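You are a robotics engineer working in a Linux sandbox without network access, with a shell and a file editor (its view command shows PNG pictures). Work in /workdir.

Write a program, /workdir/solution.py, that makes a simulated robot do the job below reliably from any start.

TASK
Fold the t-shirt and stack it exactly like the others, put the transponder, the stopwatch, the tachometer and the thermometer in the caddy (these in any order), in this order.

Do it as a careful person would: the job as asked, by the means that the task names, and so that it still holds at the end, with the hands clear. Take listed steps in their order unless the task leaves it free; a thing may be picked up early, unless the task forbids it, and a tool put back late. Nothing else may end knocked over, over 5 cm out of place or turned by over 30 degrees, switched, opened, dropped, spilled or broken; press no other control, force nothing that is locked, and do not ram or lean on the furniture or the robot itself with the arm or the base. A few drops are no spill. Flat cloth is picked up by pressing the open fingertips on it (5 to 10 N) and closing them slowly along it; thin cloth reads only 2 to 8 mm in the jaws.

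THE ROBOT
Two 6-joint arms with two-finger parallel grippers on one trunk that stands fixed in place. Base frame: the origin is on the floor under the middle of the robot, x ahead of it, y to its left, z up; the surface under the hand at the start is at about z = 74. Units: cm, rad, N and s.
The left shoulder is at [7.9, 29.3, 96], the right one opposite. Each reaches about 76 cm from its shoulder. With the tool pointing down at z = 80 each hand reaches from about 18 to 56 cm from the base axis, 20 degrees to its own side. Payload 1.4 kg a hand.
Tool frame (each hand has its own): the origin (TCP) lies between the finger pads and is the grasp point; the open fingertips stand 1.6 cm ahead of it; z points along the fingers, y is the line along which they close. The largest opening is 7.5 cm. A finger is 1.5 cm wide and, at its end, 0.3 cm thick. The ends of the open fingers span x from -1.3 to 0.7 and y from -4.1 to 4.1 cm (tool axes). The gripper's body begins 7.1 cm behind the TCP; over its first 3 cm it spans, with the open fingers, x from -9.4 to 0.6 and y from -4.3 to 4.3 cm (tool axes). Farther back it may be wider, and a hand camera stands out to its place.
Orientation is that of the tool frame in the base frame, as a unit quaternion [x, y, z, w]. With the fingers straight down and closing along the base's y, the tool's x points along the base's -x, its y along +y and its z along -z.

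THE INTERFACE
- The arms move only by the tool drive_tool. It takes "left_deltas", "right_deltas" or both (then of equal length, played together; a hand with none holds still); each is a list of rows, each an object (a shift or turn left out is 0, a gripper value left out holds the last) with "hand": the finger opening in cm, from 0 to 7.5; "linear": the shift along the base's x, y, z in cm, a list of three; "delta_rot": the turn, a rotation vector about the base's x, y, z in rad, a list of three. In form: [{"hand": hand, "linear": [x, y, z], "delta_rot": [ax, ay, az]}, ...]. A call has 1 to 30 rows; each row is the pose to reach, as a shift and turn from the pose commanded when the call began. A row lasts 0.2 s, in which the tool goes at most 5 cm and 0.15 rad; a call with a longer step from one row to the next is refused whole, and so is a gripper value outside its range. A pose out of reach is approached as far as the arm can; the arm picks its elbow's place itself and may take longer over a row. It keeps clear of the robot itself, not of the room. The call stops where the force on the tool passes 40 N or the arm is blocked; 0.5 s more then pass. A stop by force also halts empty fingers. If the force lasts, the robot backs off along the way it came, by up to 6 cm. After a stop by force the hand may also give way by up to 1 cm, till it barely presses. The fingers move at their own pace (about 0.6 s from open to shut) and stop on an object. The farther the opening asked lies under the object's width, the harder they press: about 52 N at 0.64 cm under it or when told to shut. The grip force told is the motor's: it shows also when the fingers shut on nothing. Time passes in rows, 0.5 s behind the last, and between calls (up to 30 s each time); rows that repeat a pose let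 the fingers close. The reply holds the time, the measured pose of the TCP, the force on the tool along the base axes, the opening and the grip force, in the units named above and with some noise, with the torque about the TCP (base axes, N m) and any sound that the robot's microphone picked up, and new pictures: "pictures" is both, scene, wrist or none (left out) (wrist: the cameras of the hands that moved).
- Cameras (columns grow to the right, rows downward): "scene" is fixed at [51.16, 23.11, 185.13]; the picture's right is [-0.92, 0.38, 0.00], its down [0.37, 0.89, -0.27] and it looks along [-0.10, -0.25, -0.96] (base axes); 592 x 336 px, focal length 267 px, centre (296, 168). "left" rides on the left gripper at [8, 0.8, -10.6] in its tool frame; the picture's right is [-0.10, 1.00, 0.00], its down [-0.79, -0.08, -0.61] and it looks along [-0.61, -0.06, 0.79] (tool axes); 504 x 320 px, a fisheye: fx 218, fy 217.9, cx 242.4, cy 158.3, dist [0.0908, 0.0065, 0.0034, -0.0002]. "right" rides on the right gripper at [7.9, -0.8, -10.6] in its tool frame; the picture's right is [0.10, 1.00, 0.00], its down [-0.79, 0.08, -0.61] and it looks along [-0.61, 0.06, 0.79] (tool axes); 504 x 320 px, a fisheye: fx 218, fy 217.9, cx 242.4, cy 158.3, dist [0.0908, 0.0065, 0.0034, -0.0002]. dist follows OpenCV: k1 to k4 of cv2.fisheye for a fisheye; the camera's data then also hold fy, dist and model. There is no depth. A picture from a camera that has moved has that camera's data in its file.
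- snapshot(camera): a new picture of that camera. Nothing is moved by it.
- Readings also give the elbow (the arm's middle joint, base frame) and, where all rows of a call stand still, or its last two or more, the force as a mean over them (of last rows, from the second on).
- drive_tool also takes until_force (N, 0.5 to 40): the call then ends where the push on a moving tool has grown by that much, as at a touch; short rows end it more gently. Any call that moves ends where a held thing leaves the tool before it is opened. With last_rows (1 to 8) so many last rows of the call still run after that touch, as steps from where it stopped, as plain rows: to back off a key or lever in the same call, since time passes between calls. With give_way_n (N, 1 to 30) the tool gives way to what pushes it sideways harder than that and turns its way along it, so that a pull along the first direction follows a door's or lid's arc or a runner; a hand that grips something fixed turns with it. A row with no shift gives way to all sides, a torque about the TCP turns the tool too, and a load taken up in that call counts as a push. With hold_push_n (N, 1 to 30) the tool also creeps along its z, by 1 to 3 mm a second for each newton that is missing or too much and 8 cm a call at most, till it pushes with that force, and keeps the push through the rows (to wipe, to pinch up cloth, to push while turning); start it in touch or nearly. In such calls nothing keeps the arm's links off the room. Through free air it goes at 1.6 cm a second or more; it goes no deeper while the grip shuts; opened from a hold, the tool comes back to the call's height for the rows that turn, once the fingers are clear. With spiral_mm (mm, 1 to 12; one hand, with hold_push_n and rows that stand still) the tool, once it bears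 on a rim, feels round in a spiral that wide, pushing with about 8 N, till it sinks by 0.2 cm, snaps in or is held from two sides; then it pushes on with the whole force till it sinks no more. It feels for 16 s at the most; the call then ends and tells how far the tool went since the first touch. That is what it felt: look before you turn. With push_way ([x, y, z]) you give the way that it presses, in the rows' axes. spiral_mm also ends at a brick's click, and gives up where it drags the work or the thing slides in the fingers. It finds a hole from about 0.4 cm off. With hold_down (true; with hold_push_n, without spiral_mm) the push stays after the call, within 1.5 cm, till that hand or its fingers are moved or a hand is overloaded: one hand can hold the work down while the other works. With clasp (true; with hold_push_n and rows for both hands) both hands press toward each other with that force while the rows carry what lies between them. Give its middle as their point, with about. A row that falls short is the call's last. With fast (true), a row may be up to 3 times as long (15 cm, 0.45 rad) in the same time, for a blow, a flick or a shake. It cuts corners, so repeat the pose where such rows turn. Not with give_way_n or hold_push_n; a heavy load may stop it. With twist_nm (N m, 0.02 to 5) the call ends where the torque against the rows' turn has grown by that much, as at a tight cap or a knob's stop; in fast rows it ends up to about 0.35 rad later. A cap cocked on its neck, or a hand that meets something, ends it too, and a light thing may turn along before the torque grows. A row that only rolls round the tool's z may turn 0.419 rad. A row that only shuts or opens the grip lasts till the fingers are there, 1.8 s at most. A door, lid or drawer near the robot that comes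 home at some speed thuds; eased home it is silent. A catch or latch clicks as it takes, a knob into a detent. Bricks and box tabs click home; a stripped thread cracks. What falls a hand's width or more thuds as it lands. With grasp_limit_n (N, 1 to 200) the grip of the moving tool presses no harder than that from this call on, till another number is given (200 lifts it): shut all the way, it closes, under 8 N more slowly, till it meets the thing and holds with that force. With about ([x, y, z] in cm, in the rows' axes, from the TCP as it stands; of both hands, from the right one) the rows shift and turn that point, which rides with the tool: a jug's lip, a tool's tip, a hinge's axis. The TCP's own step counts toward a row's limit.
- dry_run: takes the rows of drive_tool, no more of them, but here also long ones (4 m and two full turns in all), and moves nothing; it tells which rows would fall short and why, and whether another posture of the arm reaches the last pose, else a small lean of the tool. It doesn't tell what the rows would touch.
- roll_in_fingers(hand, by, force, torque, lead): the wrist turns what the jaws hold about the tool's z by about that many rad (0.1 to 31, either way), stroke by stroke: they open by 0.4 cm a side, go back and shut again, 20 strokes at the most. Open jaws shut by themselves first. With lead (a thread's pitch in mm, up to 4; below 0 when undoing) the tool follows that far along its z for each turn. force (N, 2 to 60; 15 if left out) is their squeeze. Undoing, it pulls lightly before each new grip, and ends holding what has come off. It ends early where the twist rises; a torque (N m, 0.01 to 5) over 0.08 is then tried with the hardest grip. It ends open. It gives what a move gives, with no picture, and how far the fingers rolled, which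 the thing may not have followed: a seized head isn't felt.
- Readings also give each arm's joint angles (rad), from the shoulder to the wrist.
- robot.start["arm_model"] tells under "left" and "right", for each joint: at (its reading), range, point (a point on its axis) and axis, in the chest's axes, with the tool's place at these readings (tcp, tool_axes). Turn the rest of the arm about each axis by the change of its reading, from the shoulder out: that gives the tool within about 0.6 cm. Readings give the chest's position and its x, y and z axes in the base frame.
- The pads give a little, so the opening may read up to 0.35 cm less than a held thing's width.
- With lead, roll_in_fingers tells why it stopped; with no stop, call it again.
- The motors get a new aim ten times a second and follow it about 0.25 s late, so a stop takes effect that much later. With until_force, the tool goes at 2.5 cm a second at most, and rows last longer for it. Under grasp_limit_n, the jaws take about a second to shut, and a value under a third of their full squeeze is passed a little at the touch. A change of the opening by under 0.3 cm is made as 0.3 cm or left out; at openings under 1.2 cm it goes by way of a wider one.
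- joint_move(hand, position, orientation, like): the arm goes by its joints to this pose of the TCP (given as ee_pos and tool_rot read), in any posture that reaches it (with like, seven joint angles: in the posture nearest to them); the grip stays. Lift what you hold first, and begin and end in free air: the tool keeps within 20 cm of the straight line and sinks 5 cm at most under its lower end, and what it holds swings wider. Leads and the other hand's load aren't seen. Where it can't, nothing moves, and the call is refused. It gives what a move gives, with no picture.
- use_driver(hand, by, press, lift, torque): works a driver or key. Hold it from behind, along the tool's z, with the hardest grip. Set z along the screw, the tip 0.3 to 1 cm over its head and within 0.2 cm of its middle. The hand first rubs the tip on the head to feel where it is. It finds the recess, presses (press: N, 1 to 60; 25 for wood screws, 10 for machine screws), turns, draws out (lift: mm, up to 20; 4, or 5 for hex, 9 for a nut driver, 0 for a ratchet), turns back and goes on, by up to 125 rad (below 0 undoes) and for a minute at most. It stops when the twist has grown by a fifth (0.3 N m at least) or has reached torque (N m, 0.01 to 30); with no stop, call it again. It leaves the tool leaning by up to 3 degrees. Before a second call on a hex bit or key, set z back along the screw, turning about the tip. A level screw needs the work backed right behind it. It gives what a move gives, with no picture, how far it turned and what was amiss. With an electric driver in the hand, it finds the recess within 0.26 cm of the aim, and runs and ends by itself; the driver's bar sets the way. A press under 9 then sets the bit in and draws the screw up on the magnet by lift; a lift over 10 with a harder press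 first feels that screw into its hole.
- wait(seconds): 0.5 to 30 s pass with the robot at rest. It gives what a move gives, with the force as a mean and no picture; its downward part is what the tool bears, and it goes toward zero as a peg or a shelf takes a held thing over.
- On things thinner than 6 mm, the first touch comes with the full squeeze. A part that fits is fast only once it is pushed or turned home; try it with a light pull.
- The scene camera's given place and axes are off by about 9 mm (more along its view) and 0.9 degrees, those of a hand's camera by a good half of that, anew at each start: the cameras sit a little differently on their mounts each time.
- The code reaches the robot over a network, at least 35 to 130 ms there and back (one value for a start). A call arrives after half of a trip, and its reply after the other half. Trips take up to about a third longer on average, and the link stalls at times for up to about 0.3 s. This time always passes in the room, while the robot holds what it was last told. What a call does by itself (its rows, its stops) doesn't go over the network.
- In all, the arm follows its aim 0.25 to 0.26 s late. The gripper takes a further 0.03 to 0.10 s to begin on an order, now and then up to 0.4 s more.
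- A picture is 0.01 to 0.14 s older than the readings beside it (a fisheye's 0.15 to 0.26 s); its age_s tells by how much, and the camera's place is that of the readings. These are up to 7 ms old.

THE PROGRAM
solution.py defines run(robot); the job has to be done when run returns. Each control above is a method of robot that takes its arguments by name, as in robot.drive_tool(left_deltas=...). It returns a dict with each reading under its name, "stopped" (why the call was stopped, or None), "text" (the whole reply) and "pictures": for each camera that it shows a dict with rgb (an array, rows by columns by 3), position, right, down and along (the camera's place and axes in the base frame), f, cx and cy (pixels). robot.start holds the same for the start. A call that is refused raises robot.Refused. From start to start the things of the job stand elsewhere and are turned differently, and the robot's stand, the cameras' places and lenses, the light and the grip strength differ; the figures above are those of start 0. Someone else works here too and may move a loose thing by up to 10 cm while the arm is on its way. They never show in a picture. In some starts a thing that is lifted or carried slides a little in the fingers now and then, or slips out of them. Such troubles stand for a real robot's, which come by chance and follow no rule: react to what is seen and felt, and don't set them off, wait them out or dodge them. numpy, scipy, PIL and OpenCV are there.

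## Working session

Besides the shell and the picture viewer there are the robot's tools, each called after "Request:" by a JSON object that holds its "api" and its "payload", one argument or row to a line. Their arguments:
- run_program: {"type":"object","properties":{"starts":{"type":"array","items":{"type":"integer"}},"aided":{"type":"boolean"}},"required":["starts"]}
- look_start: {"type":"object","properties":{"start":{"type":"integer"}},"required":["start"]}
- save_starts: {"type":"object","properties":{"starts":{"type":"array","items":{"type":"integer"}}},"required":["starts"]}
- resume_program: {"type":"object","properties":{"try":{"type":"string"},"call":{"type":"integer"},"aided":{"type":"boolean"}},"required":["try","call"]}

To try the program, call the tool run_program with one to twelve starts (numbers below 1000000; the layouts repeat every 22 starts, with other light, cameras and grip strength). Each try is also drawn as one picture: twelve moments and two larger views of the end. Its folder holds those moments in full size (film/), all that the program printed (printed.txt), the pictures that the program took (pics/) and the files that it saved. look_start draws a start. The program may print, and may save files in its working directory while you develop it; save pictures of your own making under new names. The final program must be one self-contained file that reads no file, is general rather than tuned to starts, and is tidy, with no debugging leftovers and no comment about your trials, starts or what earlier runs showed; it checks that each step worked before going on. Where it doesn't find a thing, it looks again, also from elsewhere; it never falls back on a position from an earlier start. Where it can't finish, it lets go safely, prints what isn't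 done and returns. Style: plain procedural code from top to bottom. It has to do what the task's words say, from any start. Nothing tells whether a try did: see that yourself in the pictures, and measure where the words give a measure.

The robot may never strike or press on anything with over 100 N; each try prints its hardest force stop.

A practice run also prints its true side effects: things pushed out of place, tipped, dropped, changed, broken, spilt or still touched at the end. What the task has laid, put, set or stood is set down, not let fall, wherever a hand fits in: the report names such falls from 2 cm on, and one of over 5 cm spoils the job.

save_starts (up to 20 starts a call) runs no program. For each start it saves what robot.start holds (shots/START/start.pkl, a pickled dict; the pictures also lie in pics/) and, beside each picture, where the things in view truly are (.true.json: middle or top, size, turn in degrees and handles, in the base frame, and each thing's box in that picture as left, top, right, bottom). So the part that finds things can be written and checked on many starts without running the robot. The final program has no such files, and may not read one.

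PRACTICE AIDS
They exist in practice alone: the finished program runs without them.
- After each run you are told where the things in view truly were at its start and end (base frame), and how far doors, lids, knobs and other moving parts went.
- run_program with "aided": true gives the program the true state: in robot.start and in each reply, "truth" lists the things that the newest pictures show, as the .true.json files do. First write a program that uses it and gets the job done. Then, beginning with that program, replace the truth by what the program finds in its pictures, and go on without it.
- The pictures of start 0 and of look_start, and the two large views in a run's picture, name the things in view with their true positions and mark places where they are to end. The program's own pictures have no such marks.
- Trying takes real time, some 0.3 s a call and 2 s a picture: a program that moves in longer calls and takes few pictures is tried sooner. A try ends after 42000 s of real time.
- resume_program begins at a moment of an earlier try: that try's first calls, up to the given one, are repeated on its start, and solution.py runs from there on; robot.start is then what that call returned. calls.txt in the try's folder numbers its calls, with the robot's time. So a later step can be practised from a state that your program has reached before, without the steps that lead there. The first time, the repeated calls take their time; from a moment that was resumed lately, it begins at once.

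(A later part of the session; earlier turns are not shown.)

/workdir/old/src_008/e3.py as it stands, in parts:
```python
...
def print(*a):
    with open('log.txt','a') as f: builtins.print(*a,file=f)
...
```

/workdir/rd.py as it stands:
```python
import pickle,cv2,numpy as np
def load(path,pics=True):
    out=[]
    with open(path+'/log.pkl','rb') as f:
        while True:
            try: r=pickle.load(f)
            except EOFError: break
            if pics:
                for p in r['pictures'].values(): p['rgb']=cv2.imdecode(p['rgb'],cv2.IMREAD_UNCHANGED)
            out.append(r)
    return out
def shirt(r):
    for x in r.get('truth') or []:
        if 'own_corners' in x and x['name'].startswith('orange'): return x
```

View /workdir/v/s.png

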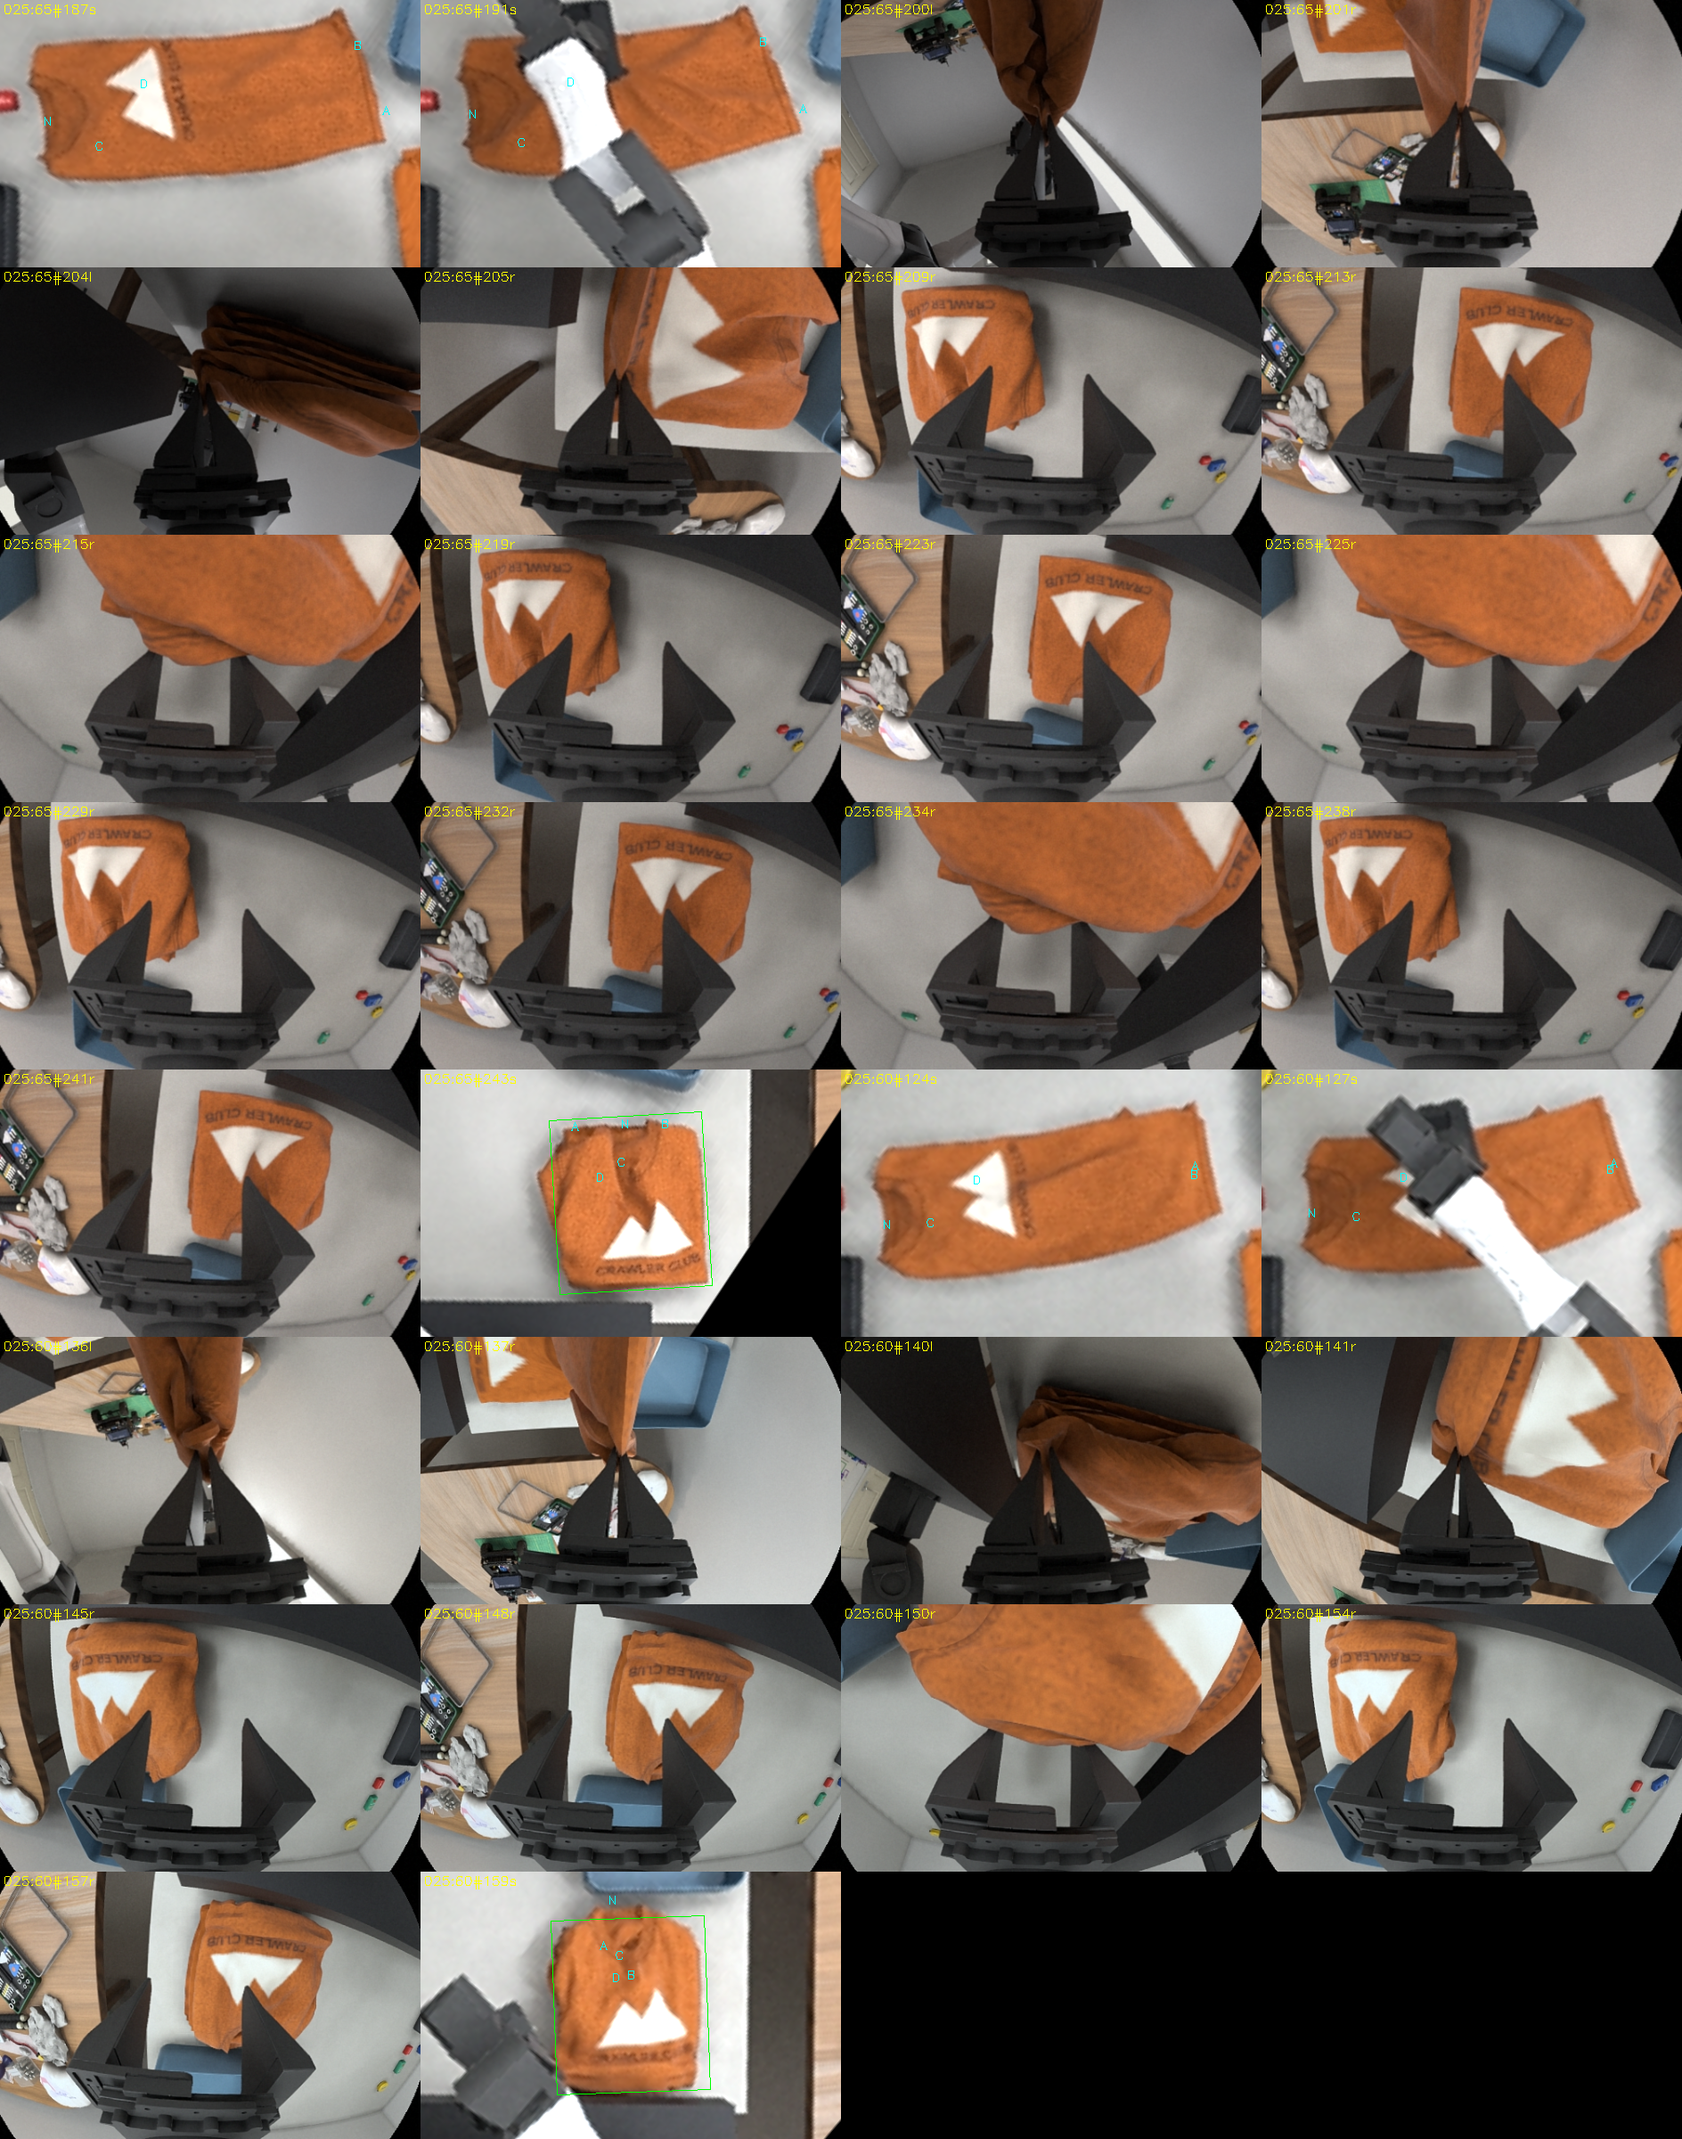

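```bash
cd /workdir && grep -a -n "stack_strip\|lay_anew" runs/025_start68/log.txt | cut -c1-150 | tail -42; grep -n "note\|peek\|brief\|final_look\|traceback" src/[a-k]_*.py | cut -c1-140; cat replay.py
```

```text
104:#76 t=155.3 real=1024 fold_sides/lay_anew/glide L[ 64.6  18.4 112. ] F[-6  0 -4] g0.32/52 R[ 64.4 -16.9 111.9] F[-6 -1 -5] g0.21/60 
105:#77 t=160.4 real=1122 fold_sides/lay_anew/glide L[26.5 17.6 77.9] F[-2  0  0] g0.32/52 R[ 25.9 -15.2  77.7] F[-1 -4  1] g0.21/60 
107:#78 t=162.6 real=1152 fold_sides/lay_anew/let_go L[21.8 17.7 87.7] F[-1 -1 -2] g3.5/0 R[ 21.1 -15.2  87.4] F[ 1 -1 -2] g3.5/0 
119:#83 t=181.7 real=1323 fold_sides/lay_anew/glide L[ 68.5  13.4 124.3] F[-6 -2 -2] g0.28/60 R[ 71.1 -10.3 126. ] F[8 3 2] g0.21/60 
120:#84 t=188.4 real=1429 fold_sides/lay_anew/glide L[36.4 14.2 87.1] F[-1 -1  0] g0.24/60 R[35.7 -9.2 87.6] F[ 0  0 -4] g0.21/60 
121:#85 t=191.0 real=1476 fold_sides/lay_anew/glide L[24.4 14.  77.2] F[-1  2  1] g0.24/60 R[25.6 -7.8 78.4] F[-1  0  1] g0.21/60 
123:#86 t=194.3 real=1515 fold_sides/lay_anew/let_go L[20.9 13.9 87.3] F[ 2 -1  0] g3.46/0 R[21.7 -7.9 88.1] F[-1  0 -2] g3.5/0 
134:#91 t=214.1 real=1744 fold_sides/lay_anew/glide L[ 61.7  14.2 109.5] F[9 0 2] g0.28/20 R[ 61.4 -16.2 110.2] F[-2  0 -2] g0.24/54 
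135:#92 t=219.2 real=1910 fold_sides/lay_anew/glide L[25.9 13.4 77.5] F[-1 -1  2] g0.24/19 R[ 26.1 -14.8  78. ] F[-1  1  1] g0.24/53 
137:#93 t=222.1 real=1957 fold_sides/lay_anew/let_go L[21.1 13.4 87.5] F[ 4 -2  1] g3.46/0 R[ 21.4 -14.7  87.9] F[ 0 -2  0] g3.53/0 
148:#98 t=242.1 real=2255 fold_sides/lay_anew/glide L[ 67.4  17.7 115.8] F[-5  0 -3] g0.24/60 R[ 68.6 -19.7 112.9] F[3 0 1] g0.24/60 
149:#99 t=248.7 real=2381 fold_sides/lay_anew/glide L[25.2 16.2 78. ] F[-2  1  0] g0.21/60 R[ 30.2 -20.4  77.7] F[2 0 1] g0.24/60 
151:#100 t=251.3 real=2410 fold_sides/lay_anew/let_go L[21.4 15.9 87.8] F[2 0 0] g3.53/0 R[ 24.7 -20.5  87.5] F[3 1 0] g3.46/0 
162:#105 t=268.1 real=2554 fold_sides/lay_anew/glide L[25.1 22.6 91.9] F[ 2 -1  2] g0.21/56 R[ 30.4 -22.6  91.7] F[2 1 0] g0.28/47 
163:#106 t=271.8 real=2601 fold_sides/lay_anew/glide L[50.4 24.3 78.6] F[-1 -1 -1] g0.21/57 R[ 52.7 -20.7  78.5] F[-9  0  0] g0.28/47 
164:#107 t=None real=2603 fold_sides/lay_anew/peek 
165:#108 t=None real=2606 fold_sides/lay_anew/peek 
166:#109 t=None real=2608 fold_sides/lay_anew/peek 
169:#110 t=274.9 real=2633 fold_sides/lay_anew/let_go L[50.  27.3 88. ] F[-4  0 -1] g3.5/0 R[ 52.6 -23.7  88.2] F[8 0 0] g3.5/0 
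175:#113 t=282.2 real=2653 stack_strip/pinch_middle/pinch R[51.   0.6 76.2] F[-6 -5  7] g5.39/0 
176:#114 t=289.7 real=2819 stack_strip/pinch_middle/pinch R[51.   0.9 76.2] F[2 2 8] g0.77/7 
177:#115 t=None real=2822 stack_strip/pinch_middle/peek 
178:#116 t=None real=2826 stack_strip/pinch_middle/peek 
179:#117 t=None real=2829 stack_strip/pinch_middle/peek 
181:#118 t=291.8 real=2866 stack_strip/pinch_middle R[50.8  0.  77.5] F[ 5  3 -2] g0.53/60 
183:#119 t=297.0 real=2952 stack_strip/pinch_middle/pinch L[35.4  0.  75.8] F[1 0 9] g5.42/0 
184:#120 t=304.5 real=3079 stack_strip/pinch_middle/pinch L[35.5  0.1 75.8] F[-1  0  9] g0.8/12 
185:#121 t=311.4 real=3273 stack_strip/glide L[ 41.6 -28.4 105.7] F[-5  6 -2] g0.7/6 R[ 40.6 -46.3 107.9] F[1 0 0] g0.53/58 
186:#122 t=None real=3279 stack_strip/peek 
187:#123 t=None real=3282 stack_strip/peek 
188:#124 t=None real=3286 stack_strip/peek 
190:#125 t=316.6 real=3447 stack_strip/glide L[ 21.6 -27.6  83. ] F[ 1 -2  1] g0.7/7 R[ 20.4 -45.5  82.8] F[1 1 1] g0.53/58 
191:#126 t=None real=3452 stack_strip/peek 
192:#127 t=None real=3458 stack_strip/peek 
193:#128 t=None real=3463 stack_strip/peek 
196:#129 t=323.8 real=3645 stack_strip/let_go L[ 21.9 -23.2  92.6] F[ 3 -5  0] g2.42/0 R[ 21.3 -50.1  92.5] F[-2  1 -1] g2.42/0 
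src/b_move.py:124:            note("REFUSED !!", traceback.format_exc()[-300:])
src/f_room.py:111:    note_survey(rig)
src/f_room.py:145:            note("LOOK", brief())
src/g_pinch.py:92:    note("PINCH", {s: (spots[s][0][:2], round(spots[s][1], 2), plan[s][:, 2].round(2).tolist(), round(yaw_of(plan[s]), 2))
src/h_spread.py:66:    note("LENGTH", round(length, 1), brief())
src/h_spread.py:150:            note("OPTION", lay["name"], lay["over"], round(cost, 2), "twist", round(twist, 2), "travel", round(lay["trav
src/h_spread.py:175:    note("LANDED", {s: true_tip(rig, s) - path[-1][s][0] for s in spots}, folds and peek(rig))
src/h_spread.py:254:    note("CLEAN", {name: [round(grips[name, side]["doubt"], 1) for side in (1, -1)] for name in GRIPS})
src/i_fold.py:25:    note("STRIP", halves[0], halves[1], "neck", round(misfit, 2), off, "v", np.percentile(v, [0, 8, 100]), "umax", round(np
src/i_fold.py:37:    note_match(frame, score, mask, white, face_up)
src/i_fold.py:57:        if lay: note("RELAY", lay["name"], lay["ends"], round(lay["travel"], 1), lay["over"])
src/i_fold.py:75:    return (pinch(rig, {"right": spots["right"]}, plan, LAYERS) and peek(rig)
src/i_fold.py:95:        if glide(rig, carry + lay[:1], (2.5, 3.5, 3, 3.5, 3.5, 2.5)) and peek(rig) and glide(rig, lay[1:], (1.5, 2, 2.5, 2,
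src/i_fold.py:96:            note("LANDED", {s: true_tip(rig, s) - lay[-1][s][0] for s in SIDES}, span, peek(rig))
src/i_fold.py:130:    drive(rig, stage(hands={"right": 5.5}), *stages[:4]); note("BRUSH", true_tip(rig, "right") - path[3]["right"][0]); rig
src/i_fold.py:141:        note("BULGES", np.array(list(bulges.values())).ravel())
src/i_fold.py:149:    note("JUTS", np.array(juts))
src/i_fold.py:155:            note("PRINT", off)
src/i_fold.py:175:    note("PLACE", rig["place"].round(2).tolist(), round(awkwardness(rig, rig["place"]), 1))
src/i_fold.py:179:            final_look(rig, neat)
src/k_items.py:33:    note_items(rig, seen)
src/k_items.py:123:    note_items(rig, [name], "GRIP", sag, axes[:, 2].round(2).tolist(), round(wrapped(yaw_of(axes) - rig["boxes"][name][2]
src/k_items.py:152:            note("SET", point, true_tip(rig, "left"))
# replays a log's replies to the program (pictures and readings), for checking perception offline
import sys; sys.path.insert(0,'/workdir')
from rd import *
class End(Exception): pass
class Replay:
    Refused=End
    def __init__(s,L): s.L=L; s.i=0; s.start=L[0]
    def nxt(s,**k):
        s.i+=1
        if s.i>=len(s.L): raise End
        return s.L[s.i]
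    drive_tool=snapshot=wait=nxt
    def dry_run(s,**k): return dict(text='every row')
def program():
    ns={}; exec(compile(open('/workdir/solution.py').read(),'sol','exec'),ns); ns['note']=lambda *a:None; ns['note_survey']=lambda r:None; ns['variant'](0); return ns
def new_rig(ns,robot):
    rig={"robot": robot, "reply": robot.start, "boxes": {"plate": ns['ROBOT_PLATE'],"bound":(0,300,0,1,1,0)}, "shut on cloth": set(),"failed grips":[],"fixes": {"scene": np.zeros(6), "left": np.zeros(15), "right": np.zeros(15)}}
    rig['aim']={s:ns['measured'](rig,s) for s in ns['SIDES']}; return rig
def surveyed(ns,L):
    rig=new_rig(ns,Replay(L)); pics=[]; rp=ns['raw_picture']
    ns['raw_picture']=lambda r,c:(pics.append(rp(r,c)),pics[-1])[1]
    try: ns['survey'](rig)
    except (End,ns['GivenUp']) as e: print('ended',e)
    ns['raw_picture']=rp; return rig,pics
```

```bash
cd /workdir && export OMP_NUM_THREADS=1 && cat > y4.py <<'E'
from rd import *
import glob,os
for d in sorted(glob.glob('runs/*')):
    if not os.path.exists(d+'/log.pkl'): continue
    try: L=load(d,False)
    except Exception as e: continue
    last={}; out=[]
    for r in L:
        if not r.get('pictures'): continue
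        for x in r.get('truth') or []:
            n=x['name']
            if n.startswith('orange') or 'centre' not in x: continue
            if n.startswith('folded'): n+=str(round(x['centre'][2]/2.1))
            c=np.array(x['centre'][:2])
            if n in last and np.linalg.norm(c-last[n])>2 and (n not in ('transponder','stopwatch','tachometer','thermometer') or not any(w in r['who'] for w in('make_room','fill_caddy'))):
                out.append((n,r['n'],r['who'][:30],(c-last[n]).round(1).tolist()))
            last[n]=c
    if out: print(d,out[:4])
E
timeout 500 python y4.py | cut -c1-330
```

```text
Traceback (most recent call last):
  File "/workdir/y4.py", line 9, in <module>
    if not r.get('pictures'): continue
           ^^^^^
AttributeError: 'list' object has no attribute 'get'
```

```bash
cd /workdir && export OMP_NUM_THREADS=1 && sed -i "s/if not r.get('pictures'): continue/if not isinstance(r,dict) or not r.get('pictures') or 'who' not in r: continue/" y4.py && timeout 550 python y4.py | cut -c1-330
```

```text
runs/007_start15 [('crumpled tissue', 2, '', [7.5, -3.8])]
runs/007_start20 [('crumpled tissue', 2, '', [7.4, -3.8])]
runs/007_start7 [('crumpled tissue', 2, '', [7.4, -3.8])]
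runs/007_start8 [('crumpled tissue', 2, '', [7.4, -3.8])]
runs/007_start9 [('crumpled tissue', 2, '', [7.5, -3.8])]
runs/008_start7 [('caddy', 23, 'go/look', [-4.0, -10.3])]
runs/010_start1 [('crumpled tissue', 68, 'stack_packet/peek', [7.5, -3.8]), ('crumpled tissue', 69, 'stack_packet/peek', [-7.5, 3.8]), ('crumpled tissue', 69, 'stack_packet/peek', [7.5, -3.8]), ('crumpled tissue', 70, 'stack_packet/peek', [-7.5, 3.8])]
runs/010_start11 [('crumpled tissue', 71, 'stack_packet/peek', [7.5, -3.8]), ('crumpled tissue', 72, 'stack_packet/peek', [-7.5, 3.8]), ('crumpled tissue', 72, 'stack_packet/peek', [7.5, -3.8]), ('crumpled tissue', 73, 'stack_packet/peek', [-7.5, 3.8])]
runs/010_start9 [('crumpled tissue', 76, 'stack_packet/peek', [7.5, -3.8]), ('crumpled tissue', 77, 'stack_packet/peek', [-7.5, 3.8]), ('crumpled tissue', 77, 'stack_packet/peek', [7.5, -3.8]), ('crumpled tissue', 78, 'stack_packet/peek', [-7.5, 3.8])]
runs/015_start9 [('caddy', 74, 'fill_caddy/look_at_instruments', [-6.5, 0.7])]
runs/016_start4 [('caddy', 251, 'fill_caddy/look_at_instruments', [7.5, 3.7]), ('caddy', 285, 'fill_caddy/look_at_instruments', [8.1, 3.0]), ('caddy', 343, 'fill_caddy/look_at_instruments', [-8.4, 2.7])]
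runs/017_start1 [('crumpled tissue', 110, 'stack_packet/peek', [7.5, -3.8]), ('crumpled tissue', 111, 'stack_packet/peek', [-7.5, 3.8]), ('crumpled tissue', 111, 'stack_packet/peek', [7.5, -3.8]), ('crumpled tissue', 112, 'stack_packet/peek', [-7.5, 3.8])]
runs/017_start11 [('crumpled tissue', 111, 'stack_packet/peek', [7.5, -3.8]), ('crumpled tissue', 112, 'stack_packet/peek', [-7.5, 3.8]), ('crumpled tissue', 112, 'stack_packet/peek', [7.5, -3.8]), ('crumpled tissue', 113, 'stack_packet/peek', [-7.5, 3.8])]
runs/017_start5 [('crumpled tissue', 120, 'stack_packet/peek', [7.4, -3.8]), ('crumpled tissue', 121, 'stack_packet/peek', [-7.4, 3.8]), ('crumpled tissue', 121, 'stack_packet/peek', [7.4, -3.8]), ('crumpled tissue', 122, 'stack_packet/peek', [-7.4, 3.8])]
runs/017_start7 [('crumpled tissue', 117, 'stack_packet/peek', [7.4, -3.8]), ('crumpled tissue', 122, 'stack_packet/peek', [-7.4, 3.8]), ('crumpled tissue', 122, 'stack_packet/peek', [7.4, -3.8]), ('crumpled tissue', 123, 'stack_packet/peek', [-7.4, 3.8])]
runs/017_start8 [('crumpled tissue', 134, 'stack_packet/peek', [7.4, -3.8]), ('crumpled tissue', 135, 'stack_packet/peek', [-7.4, 3.8]), ('crumpled tissue', 135, 'stack_packet/peek', [7.4, -3.8]), ('crumpled tissue', 136, 'stack_packet/peek', [-7.4, 3.8])]
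runs/017_start9 [('washing basket', 86, 'fold_sides/look_at_shirt', [-2.1, 0.7]), ('crumpled tissue', 134, 'stack_packet/peek', [7.5, -3.8]), ('crumpled tissue', 136, 'stack_packet/peek', [-7.5, 3.8]), ('crumpled tissue', 136, 'stack_packet/peek', [7.5, -3.8])]
runs/018_start15 [('crumpled tissue', 117, 'stack_packet/peek', [7.5, -3.8]), ('crumpled tissue', 118, 'stack_packet/peek', [-7.5, 3.8]), ('crumpled tissue', 118, 'stack_packet/peek', [7.5, -3.8]), ('crumpled tissue', 119, 'stack_packet/peek', [-7.5, 3.8])]
runs/019_start25 [('crumpled tissue', 103, 'stack_strip/peek', [7.5, -3.8]), ('crumpled tissue', 105, 'stack_strip/peek', [-7.5, 3.8]), ('crumpled tissue', 105, 'stack_strip/peek', [7.5, -3.8]), ('crumpled tissue', 107, 'stack_strip/peek', [-7.5, 3.8])]
runs/019_start26 [('crumpled tissue', 113, 'stack_strip/peek', [7.5, -3.8]), ('crumpled tissue', 114, 'stack_strip/peek', [-7.5, 3.8]), ('crumpled tissue', 114, 'stack_strip/peek', [7.5, -3.8]), ('crumpled tissue', 115, 'stack_strip/peek', [-7.5, 3.8])]
runs/019_start30 [('thermometer', 77, 'fold_sides/look_at_shirt', [4.7, -1.8]), ('transponder', 116, 'fold_sides/lay_anew/peek', [-2.8, -0.7]), ('transponder', 163, 'fold_sides/look_at_shirt', [-3.0, 0.7])]
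runs/019_start31 [('crumpled tissue', 88, 'stack_strip/peek', [7.4, -3.8]), ('crumpled tissue', 89, 'stack_strip/peek', [-7.4, 3.8]), ('crumpled tissue', 89, 'stack_strip/peek', [7.4, -3.8]), ('crumpled tissue', 90, 'stack_strip/peek', [-7.4, 3.8])]
runs/019_start32 [('crumpled tissue', 0, 'start', [7.4, -3.8]), ('crumpled tissue', 146, 'stack_strip/peek', [-7.4, 3.8])]
runs/021_start31 [('crumpled tissue', 18, 'experiment/stack_strip/peek', [7.4, -3.8]), ('crumpled tissue', 19, 'experiment/stack_strip/peek', [-7.4, 3.8]), ('crumpled tissue', 19, 'experiment/stack_strip/peek', [7.4, -3.8]), ('crumpled tissue', 20, 'experiment/stack_strip/peek', [-7.4, 3.8])]
runs/022_start31 [('crumpled tissue', 24, 'experiment/stack_strip/peek', [7.4, -3.8]), ('crumpled tissue', 25, 'experiment/stack_strip/peek', [-7.4, 3.8]), ('crumpled tissue', 25, 'experiment/stack_strip/peek', [7.4, -3.8]), ('crumpled tissue', 26, 'experiment/stack_strip/peek', [-7.4, 3.8])]
runs/023_start33 [('crumpled tissue', 144, 'stack_strip/peek', [7.5, -3.8]), ('crumpled tissue', 145, 'stack_strip/peek', [-7.5, 3.8]), ('crumpled tissue', 145, 'stack_strip/peek', [7.5, -3.8]), ('crumpled tissue', 146, 'stack_strip/peek', [-7.5, 3.8])]
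runs/023_start34 [('crumpled tissue', 220, 'stack_strip/peek', [7.4, -3.8]), ('crumpled tissue', 221, 'stack_strip/peek', [-7.4, 3.8]), ('crumpled tissue', 221, 'stack_strip/peek', [7.4, -3.8]), ('crumpled tissue', 222, 'stack_strip/peek', [-7.4, 3.8])]
runs/023_start35 [('crumpled tissue', 214, 'stack_strip/peek', [7.5, -3.8]), ('crumpled tissue', 215, 'stack_strip/peek', [-7.5, 3.8]), ('crumpled tissue', 215, 'stack_strip/peek', [7.5, -3.8]), ('crumpled tissue', 216, 'stack_strip/peek', [-7.5, 3.8])]
runs/023_start36 [('crumpled tissue', 166, 'stack_strip/peek', [7.5, -3.8]), ('crumpled tissue', 167, 'stack_strip/peek', [-7.5, 3.8]), ('crumpled tissue', 167, 'stack_strip/peek', [7.5, -3.8]), ('crumpled tissue', 168, 'stack_strip/peek', [-7.5, 3.8])]
runs/023_start37 [('crumpled tissue', 183, 'stack_strip/peek', [7.5, -3.8]), ('crumpled tissue', 184, 'stack_strip/peek', [-7.5, 3.8]), ('crumpled tissue', 184, 'stack_strip/peek', [7.5, -3.8]), ('crumpled tissue', 185, 'stack_strip/peek', [-7.5, 3.8])]
runs/023_start38 [('crumpled tissue', 216, 'stack_strip/peek', [7.5, -3.8]), ('crumpled tissue', 217, 'stack_strip/peek', [-7.5, 3.8]), ('crumpled tissue', 217, 'stack_strip/peek', [7.5, -3.8]), ('crumpled tissue', 218, 'stack_strip/peek', [-7.5, 3.8])]
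runs/023_start43 [('crumpled tissue', 151, 'stack_strip/peek', [7.5, -3.8]), ('crumpled tissue', 152, 'stack_strip/peek', [-7.5, 3.8]), ('crumpled tissue', 152, 'stack_strip/peek', [7.5, -3.8]), ('crumpled tissue', 153, 'stack_strip/peek', [-7.5, 3.8])]
runs/023_start44 [('crumpled tissue', 128, 'stack_strip/peek', [7.4, -3.8]), ('crumpled tissue', 129, 'stack_strip/peek', [-7.4, 3.8]), ('crumpled tissue', 129, 'stack_strip/peek', [7.4, -3.8]), ('crumpled tissue', 130, 'stack_strip/peek', [-7.4, 3.8])]
runs/024_start45 [('crumpled tissue', 113, 'stack_strip/peek', [7.5, -3.8]), ('crumpled tissue', 114, 'stack_strip/peek', [-7.5, 3.8]), ('crumpled tissue', 114, 'stack_strip/peek', [7.5, -3.8]), ('crumpled tissue', 115, 'stack_strip/peek', [-7.5, 3.8])]
runs/024_start46 [('crumpled tissue', 224, 'stack_strip/peek', [7.4, -3.8]), ('crumpled tissue', 225, 'stack_strip/peek', [-7.4, 3.8]), ('crumpled tissue', 225, 'stack_strip/peek', [7.4, -3.8]), ('crumpled tissue', 226, 'stack_strip/peek', [-7.4, 3.8])]
runs/024_start47 [('crumpled tissue', 151, 'stack_strip/peek', [7.5, -3.8]), ('crumpled tissue', 152, 'stack_strip/peek', [-7.5, 3.8]), ('crumpled tissue', 152, 'stack_strip/peek', [7.5, -3.8]), ('crumpled tissue', 153, 'stack_strip/peek', [-7.5, 3.8])]
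runs/024_start48 [('crumpled tissue', 144, 'stack_strip/peek', [7.5, -3.8]), ('crumpled tissue', 145, 'stack_strip/peek', [-7.5, 3.8]), ('crumpled tissue', 145, 'stack_strip/peek', [7.5, -3.8]), ('crumpled tissue', 146, 'stack_strip/peek', [-7.5, 3.8])]
runs/024_start49 [('crumpled tissue', 189, 'stack_strip/peek', [7.5, -3.8]), ('crumpled tissue', 191, 'stack_strip/peek', [-7.5, 3.8]), ('crumpled tissue', 191, 'stack_strip/peek', [7.5, -3.8]), ('crumpled tissue', 193, 'stack_strip/peek', [-7.5, 3.8])]
runs/024_start52 [('crumpled tissue', 123, 'stack_strip/peek', [7.5, -3.8]), ('crumpled tissue', 124, 'stack_strip/peek', [-7.5, 3.8]), ('crumpled tissue', 124, 'stack_strip/peek', [7.5, -3.8]), ('crumpled tissue', 125, 'stack_strip/peek', [-7.5, 3.8])]
runs/024_start53 [('crumpled tissue', 244, 'stack_strip/peek', [7.5, -3.8]), ('crumpled tissue', 246, 'stack_strip/peek', [-7.5, 3.8]), ('crumpled tissue', 246, 'stack_strip/peek', [7.5, -3.8]), ('crumpled tissue', 248, 'stack_strip/peek', [-7.5, 3.8])]
runs/024_start55 [('crumpled tissue', 151, 'stack_strip/peek', [7.5, -3.8]), ('crumpled tissue', 152, 'stack_strip/peek', [-7.5, 3.8]), ('crumpled tissue', 152, 'stack_strip/peek', [7.5, -3.8]), ('crumpled tissue', 153, 'stack_strip/peek', [-7.5, 3.8])]
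runs/024_start56 [('crumpled tissue', 172, 'stack_strip/peek', [7.4, -3.8]), ('crumpled tissue', 173, 'stack_strip/peek', [-7.4, 3.8]), ('crumpled tissue', 173, 'stack_strip/peek', [7.4, -3.8]), ('crumpled tissue', 174, 'stack_strip/peek', [-7.4, 3.8])]
runs/025_start57 [('crumpled tissue', 105, 'stack_strip/peek', [7.5, -3.8]), ('crumpled tissue', 106, 'stack_strip/peek', [-7.5, 3.8]), ('crumpled tissue', 106, 'stack_strip/peek', [7.5, -3.8]), ('crumpled tissue', 107, 'stack_strip/peek', [-7.5, 3.8])]
runs/025_start58 [('crumpled tissue', 145, 'stack_strip/peek', [7.4, -3.8]), ('crumpled tissue', 146, 'stack_strip/peek', [-7.4, 3.8]), ('crumpled tissue', 146, 'stack_strip/peek', [7.4, -3.8]), ('crumpled tissue', 147, 'stack_strip/peek', [-7.4, 3.8])]
runs/025_start59 [('crumpled tissue', 146, 'stack_strip/peek', [7.5, -3.8]), ('crumpled tissue', 147, 'stack_strip/peek', [-7.5, 3.8]), ('crumpled tissue', 147, 'stack_strip/peek', [7.5, -3.8]), ('crumpled tissue', 148, 'stack_strip/peek', [-7.5, 3.8])]
runs/025_start60 [('crumpled tissue', 139, 'stack_strip/peek', [7.4, -3.8]), ('crumpled tissue', 140, 'stack_strip/peek', [-7.4, 3.8]), ('crumpled tissue', 140, 'stack_strip/peek', [7.4, -3.8]), ('crumpled tissue', 141, 'stack_strip/peek', [-7.4, 3.8])]
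runs/025_start62 [('crumpled tissue', 137, 'stack_strip/peek', [7.5, -3.8]), ('crumpled tissue', 138, 'stack_strip/peek', [-7.5, 3.8]), ('crumpled tissue', 138, 'stack_strip/peek', [7.5, -3.8]), ('crumpled tissue', 139, 'stack_strip/peek', [-7.5, 3.8])]
runs/025_start63 [('crumpled tissue', 207, 'stack_strip/peek', [7.4, -3.8]), ('crumpled tissue', 209, 'stack_strip/peek', [-7.4, 3.8]), ('crumpled tissue', 209, 'stack_strip/peek', [7.4, -3.8]), ('crumpled tissue', 211, 'stack_strip/peek', [-7.4, 3.8])]
runs/025_start64 [('crumpled tissue', 163, 'stack_strip/peek', [7.5, -3.8]), ('crumpled tissue', 164, 'stack_strip/peek', [-7.5, 3.8]), ('crumpled tissue', 164, 'stack_strip/peek', [7.5, -3.8]), ('crumpled tissue', 165, 'stack_strip/peek', [-7.5, 3.8])]
runs/025_start65 [('crumpled tissue', 203, 'stack_strip/peek', [7.4, -3.8]), ('crumpled tissue', 204, 'stack_strip/peek', [-7.4, 3.8]), ('crumpled tissue', 204, 'stack_strip/peek', [7.4, -3.8]), ('crumpled tissue', 205, 'stack_strip/peek', [-7.4, 3.8])]
runs/025_start66 [('crumpled tissue', 134, 'stack_strip/peek', [7.4, -3.8]), ('crumpled tissue', 135, 'stack_strip/peek', [-7.4, 3.8]), ('crumpled tissue', 135, 'stack_strip/peek', [7.4, -3.8]), ('crumpled tissue', 136, 'stack_strip/peek', [-7.4, 3.8])]
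runs/025_start67 [('crumpled tissue', 135, 'square_up/brush_in', [7.5, -3.8]), ('crumpled tissue', 142, 'square_up/look_along_edge', [-7.5, 3.8]), ('crumpled tissue', 455, 'stack_strip/peek', [7.5, -3.8]), ('crumpled tissue', 456, 'stack_strip/peek', [-7.5, 3.8])]
runs/025_start68 [('crumpled tissue', 122, 'stack_strip/peek', [7.5, -3.8]), ('crumpled tissue', 124, 'stack_strip/peek', [-7.5, 3.8]), ('crumpled tissue', 124, 'stack_strip/peek', [7.5, -3.8]), ('crumpled tissue', 126, 'stack_strip/peek', [-7.5, 3.8])]
```

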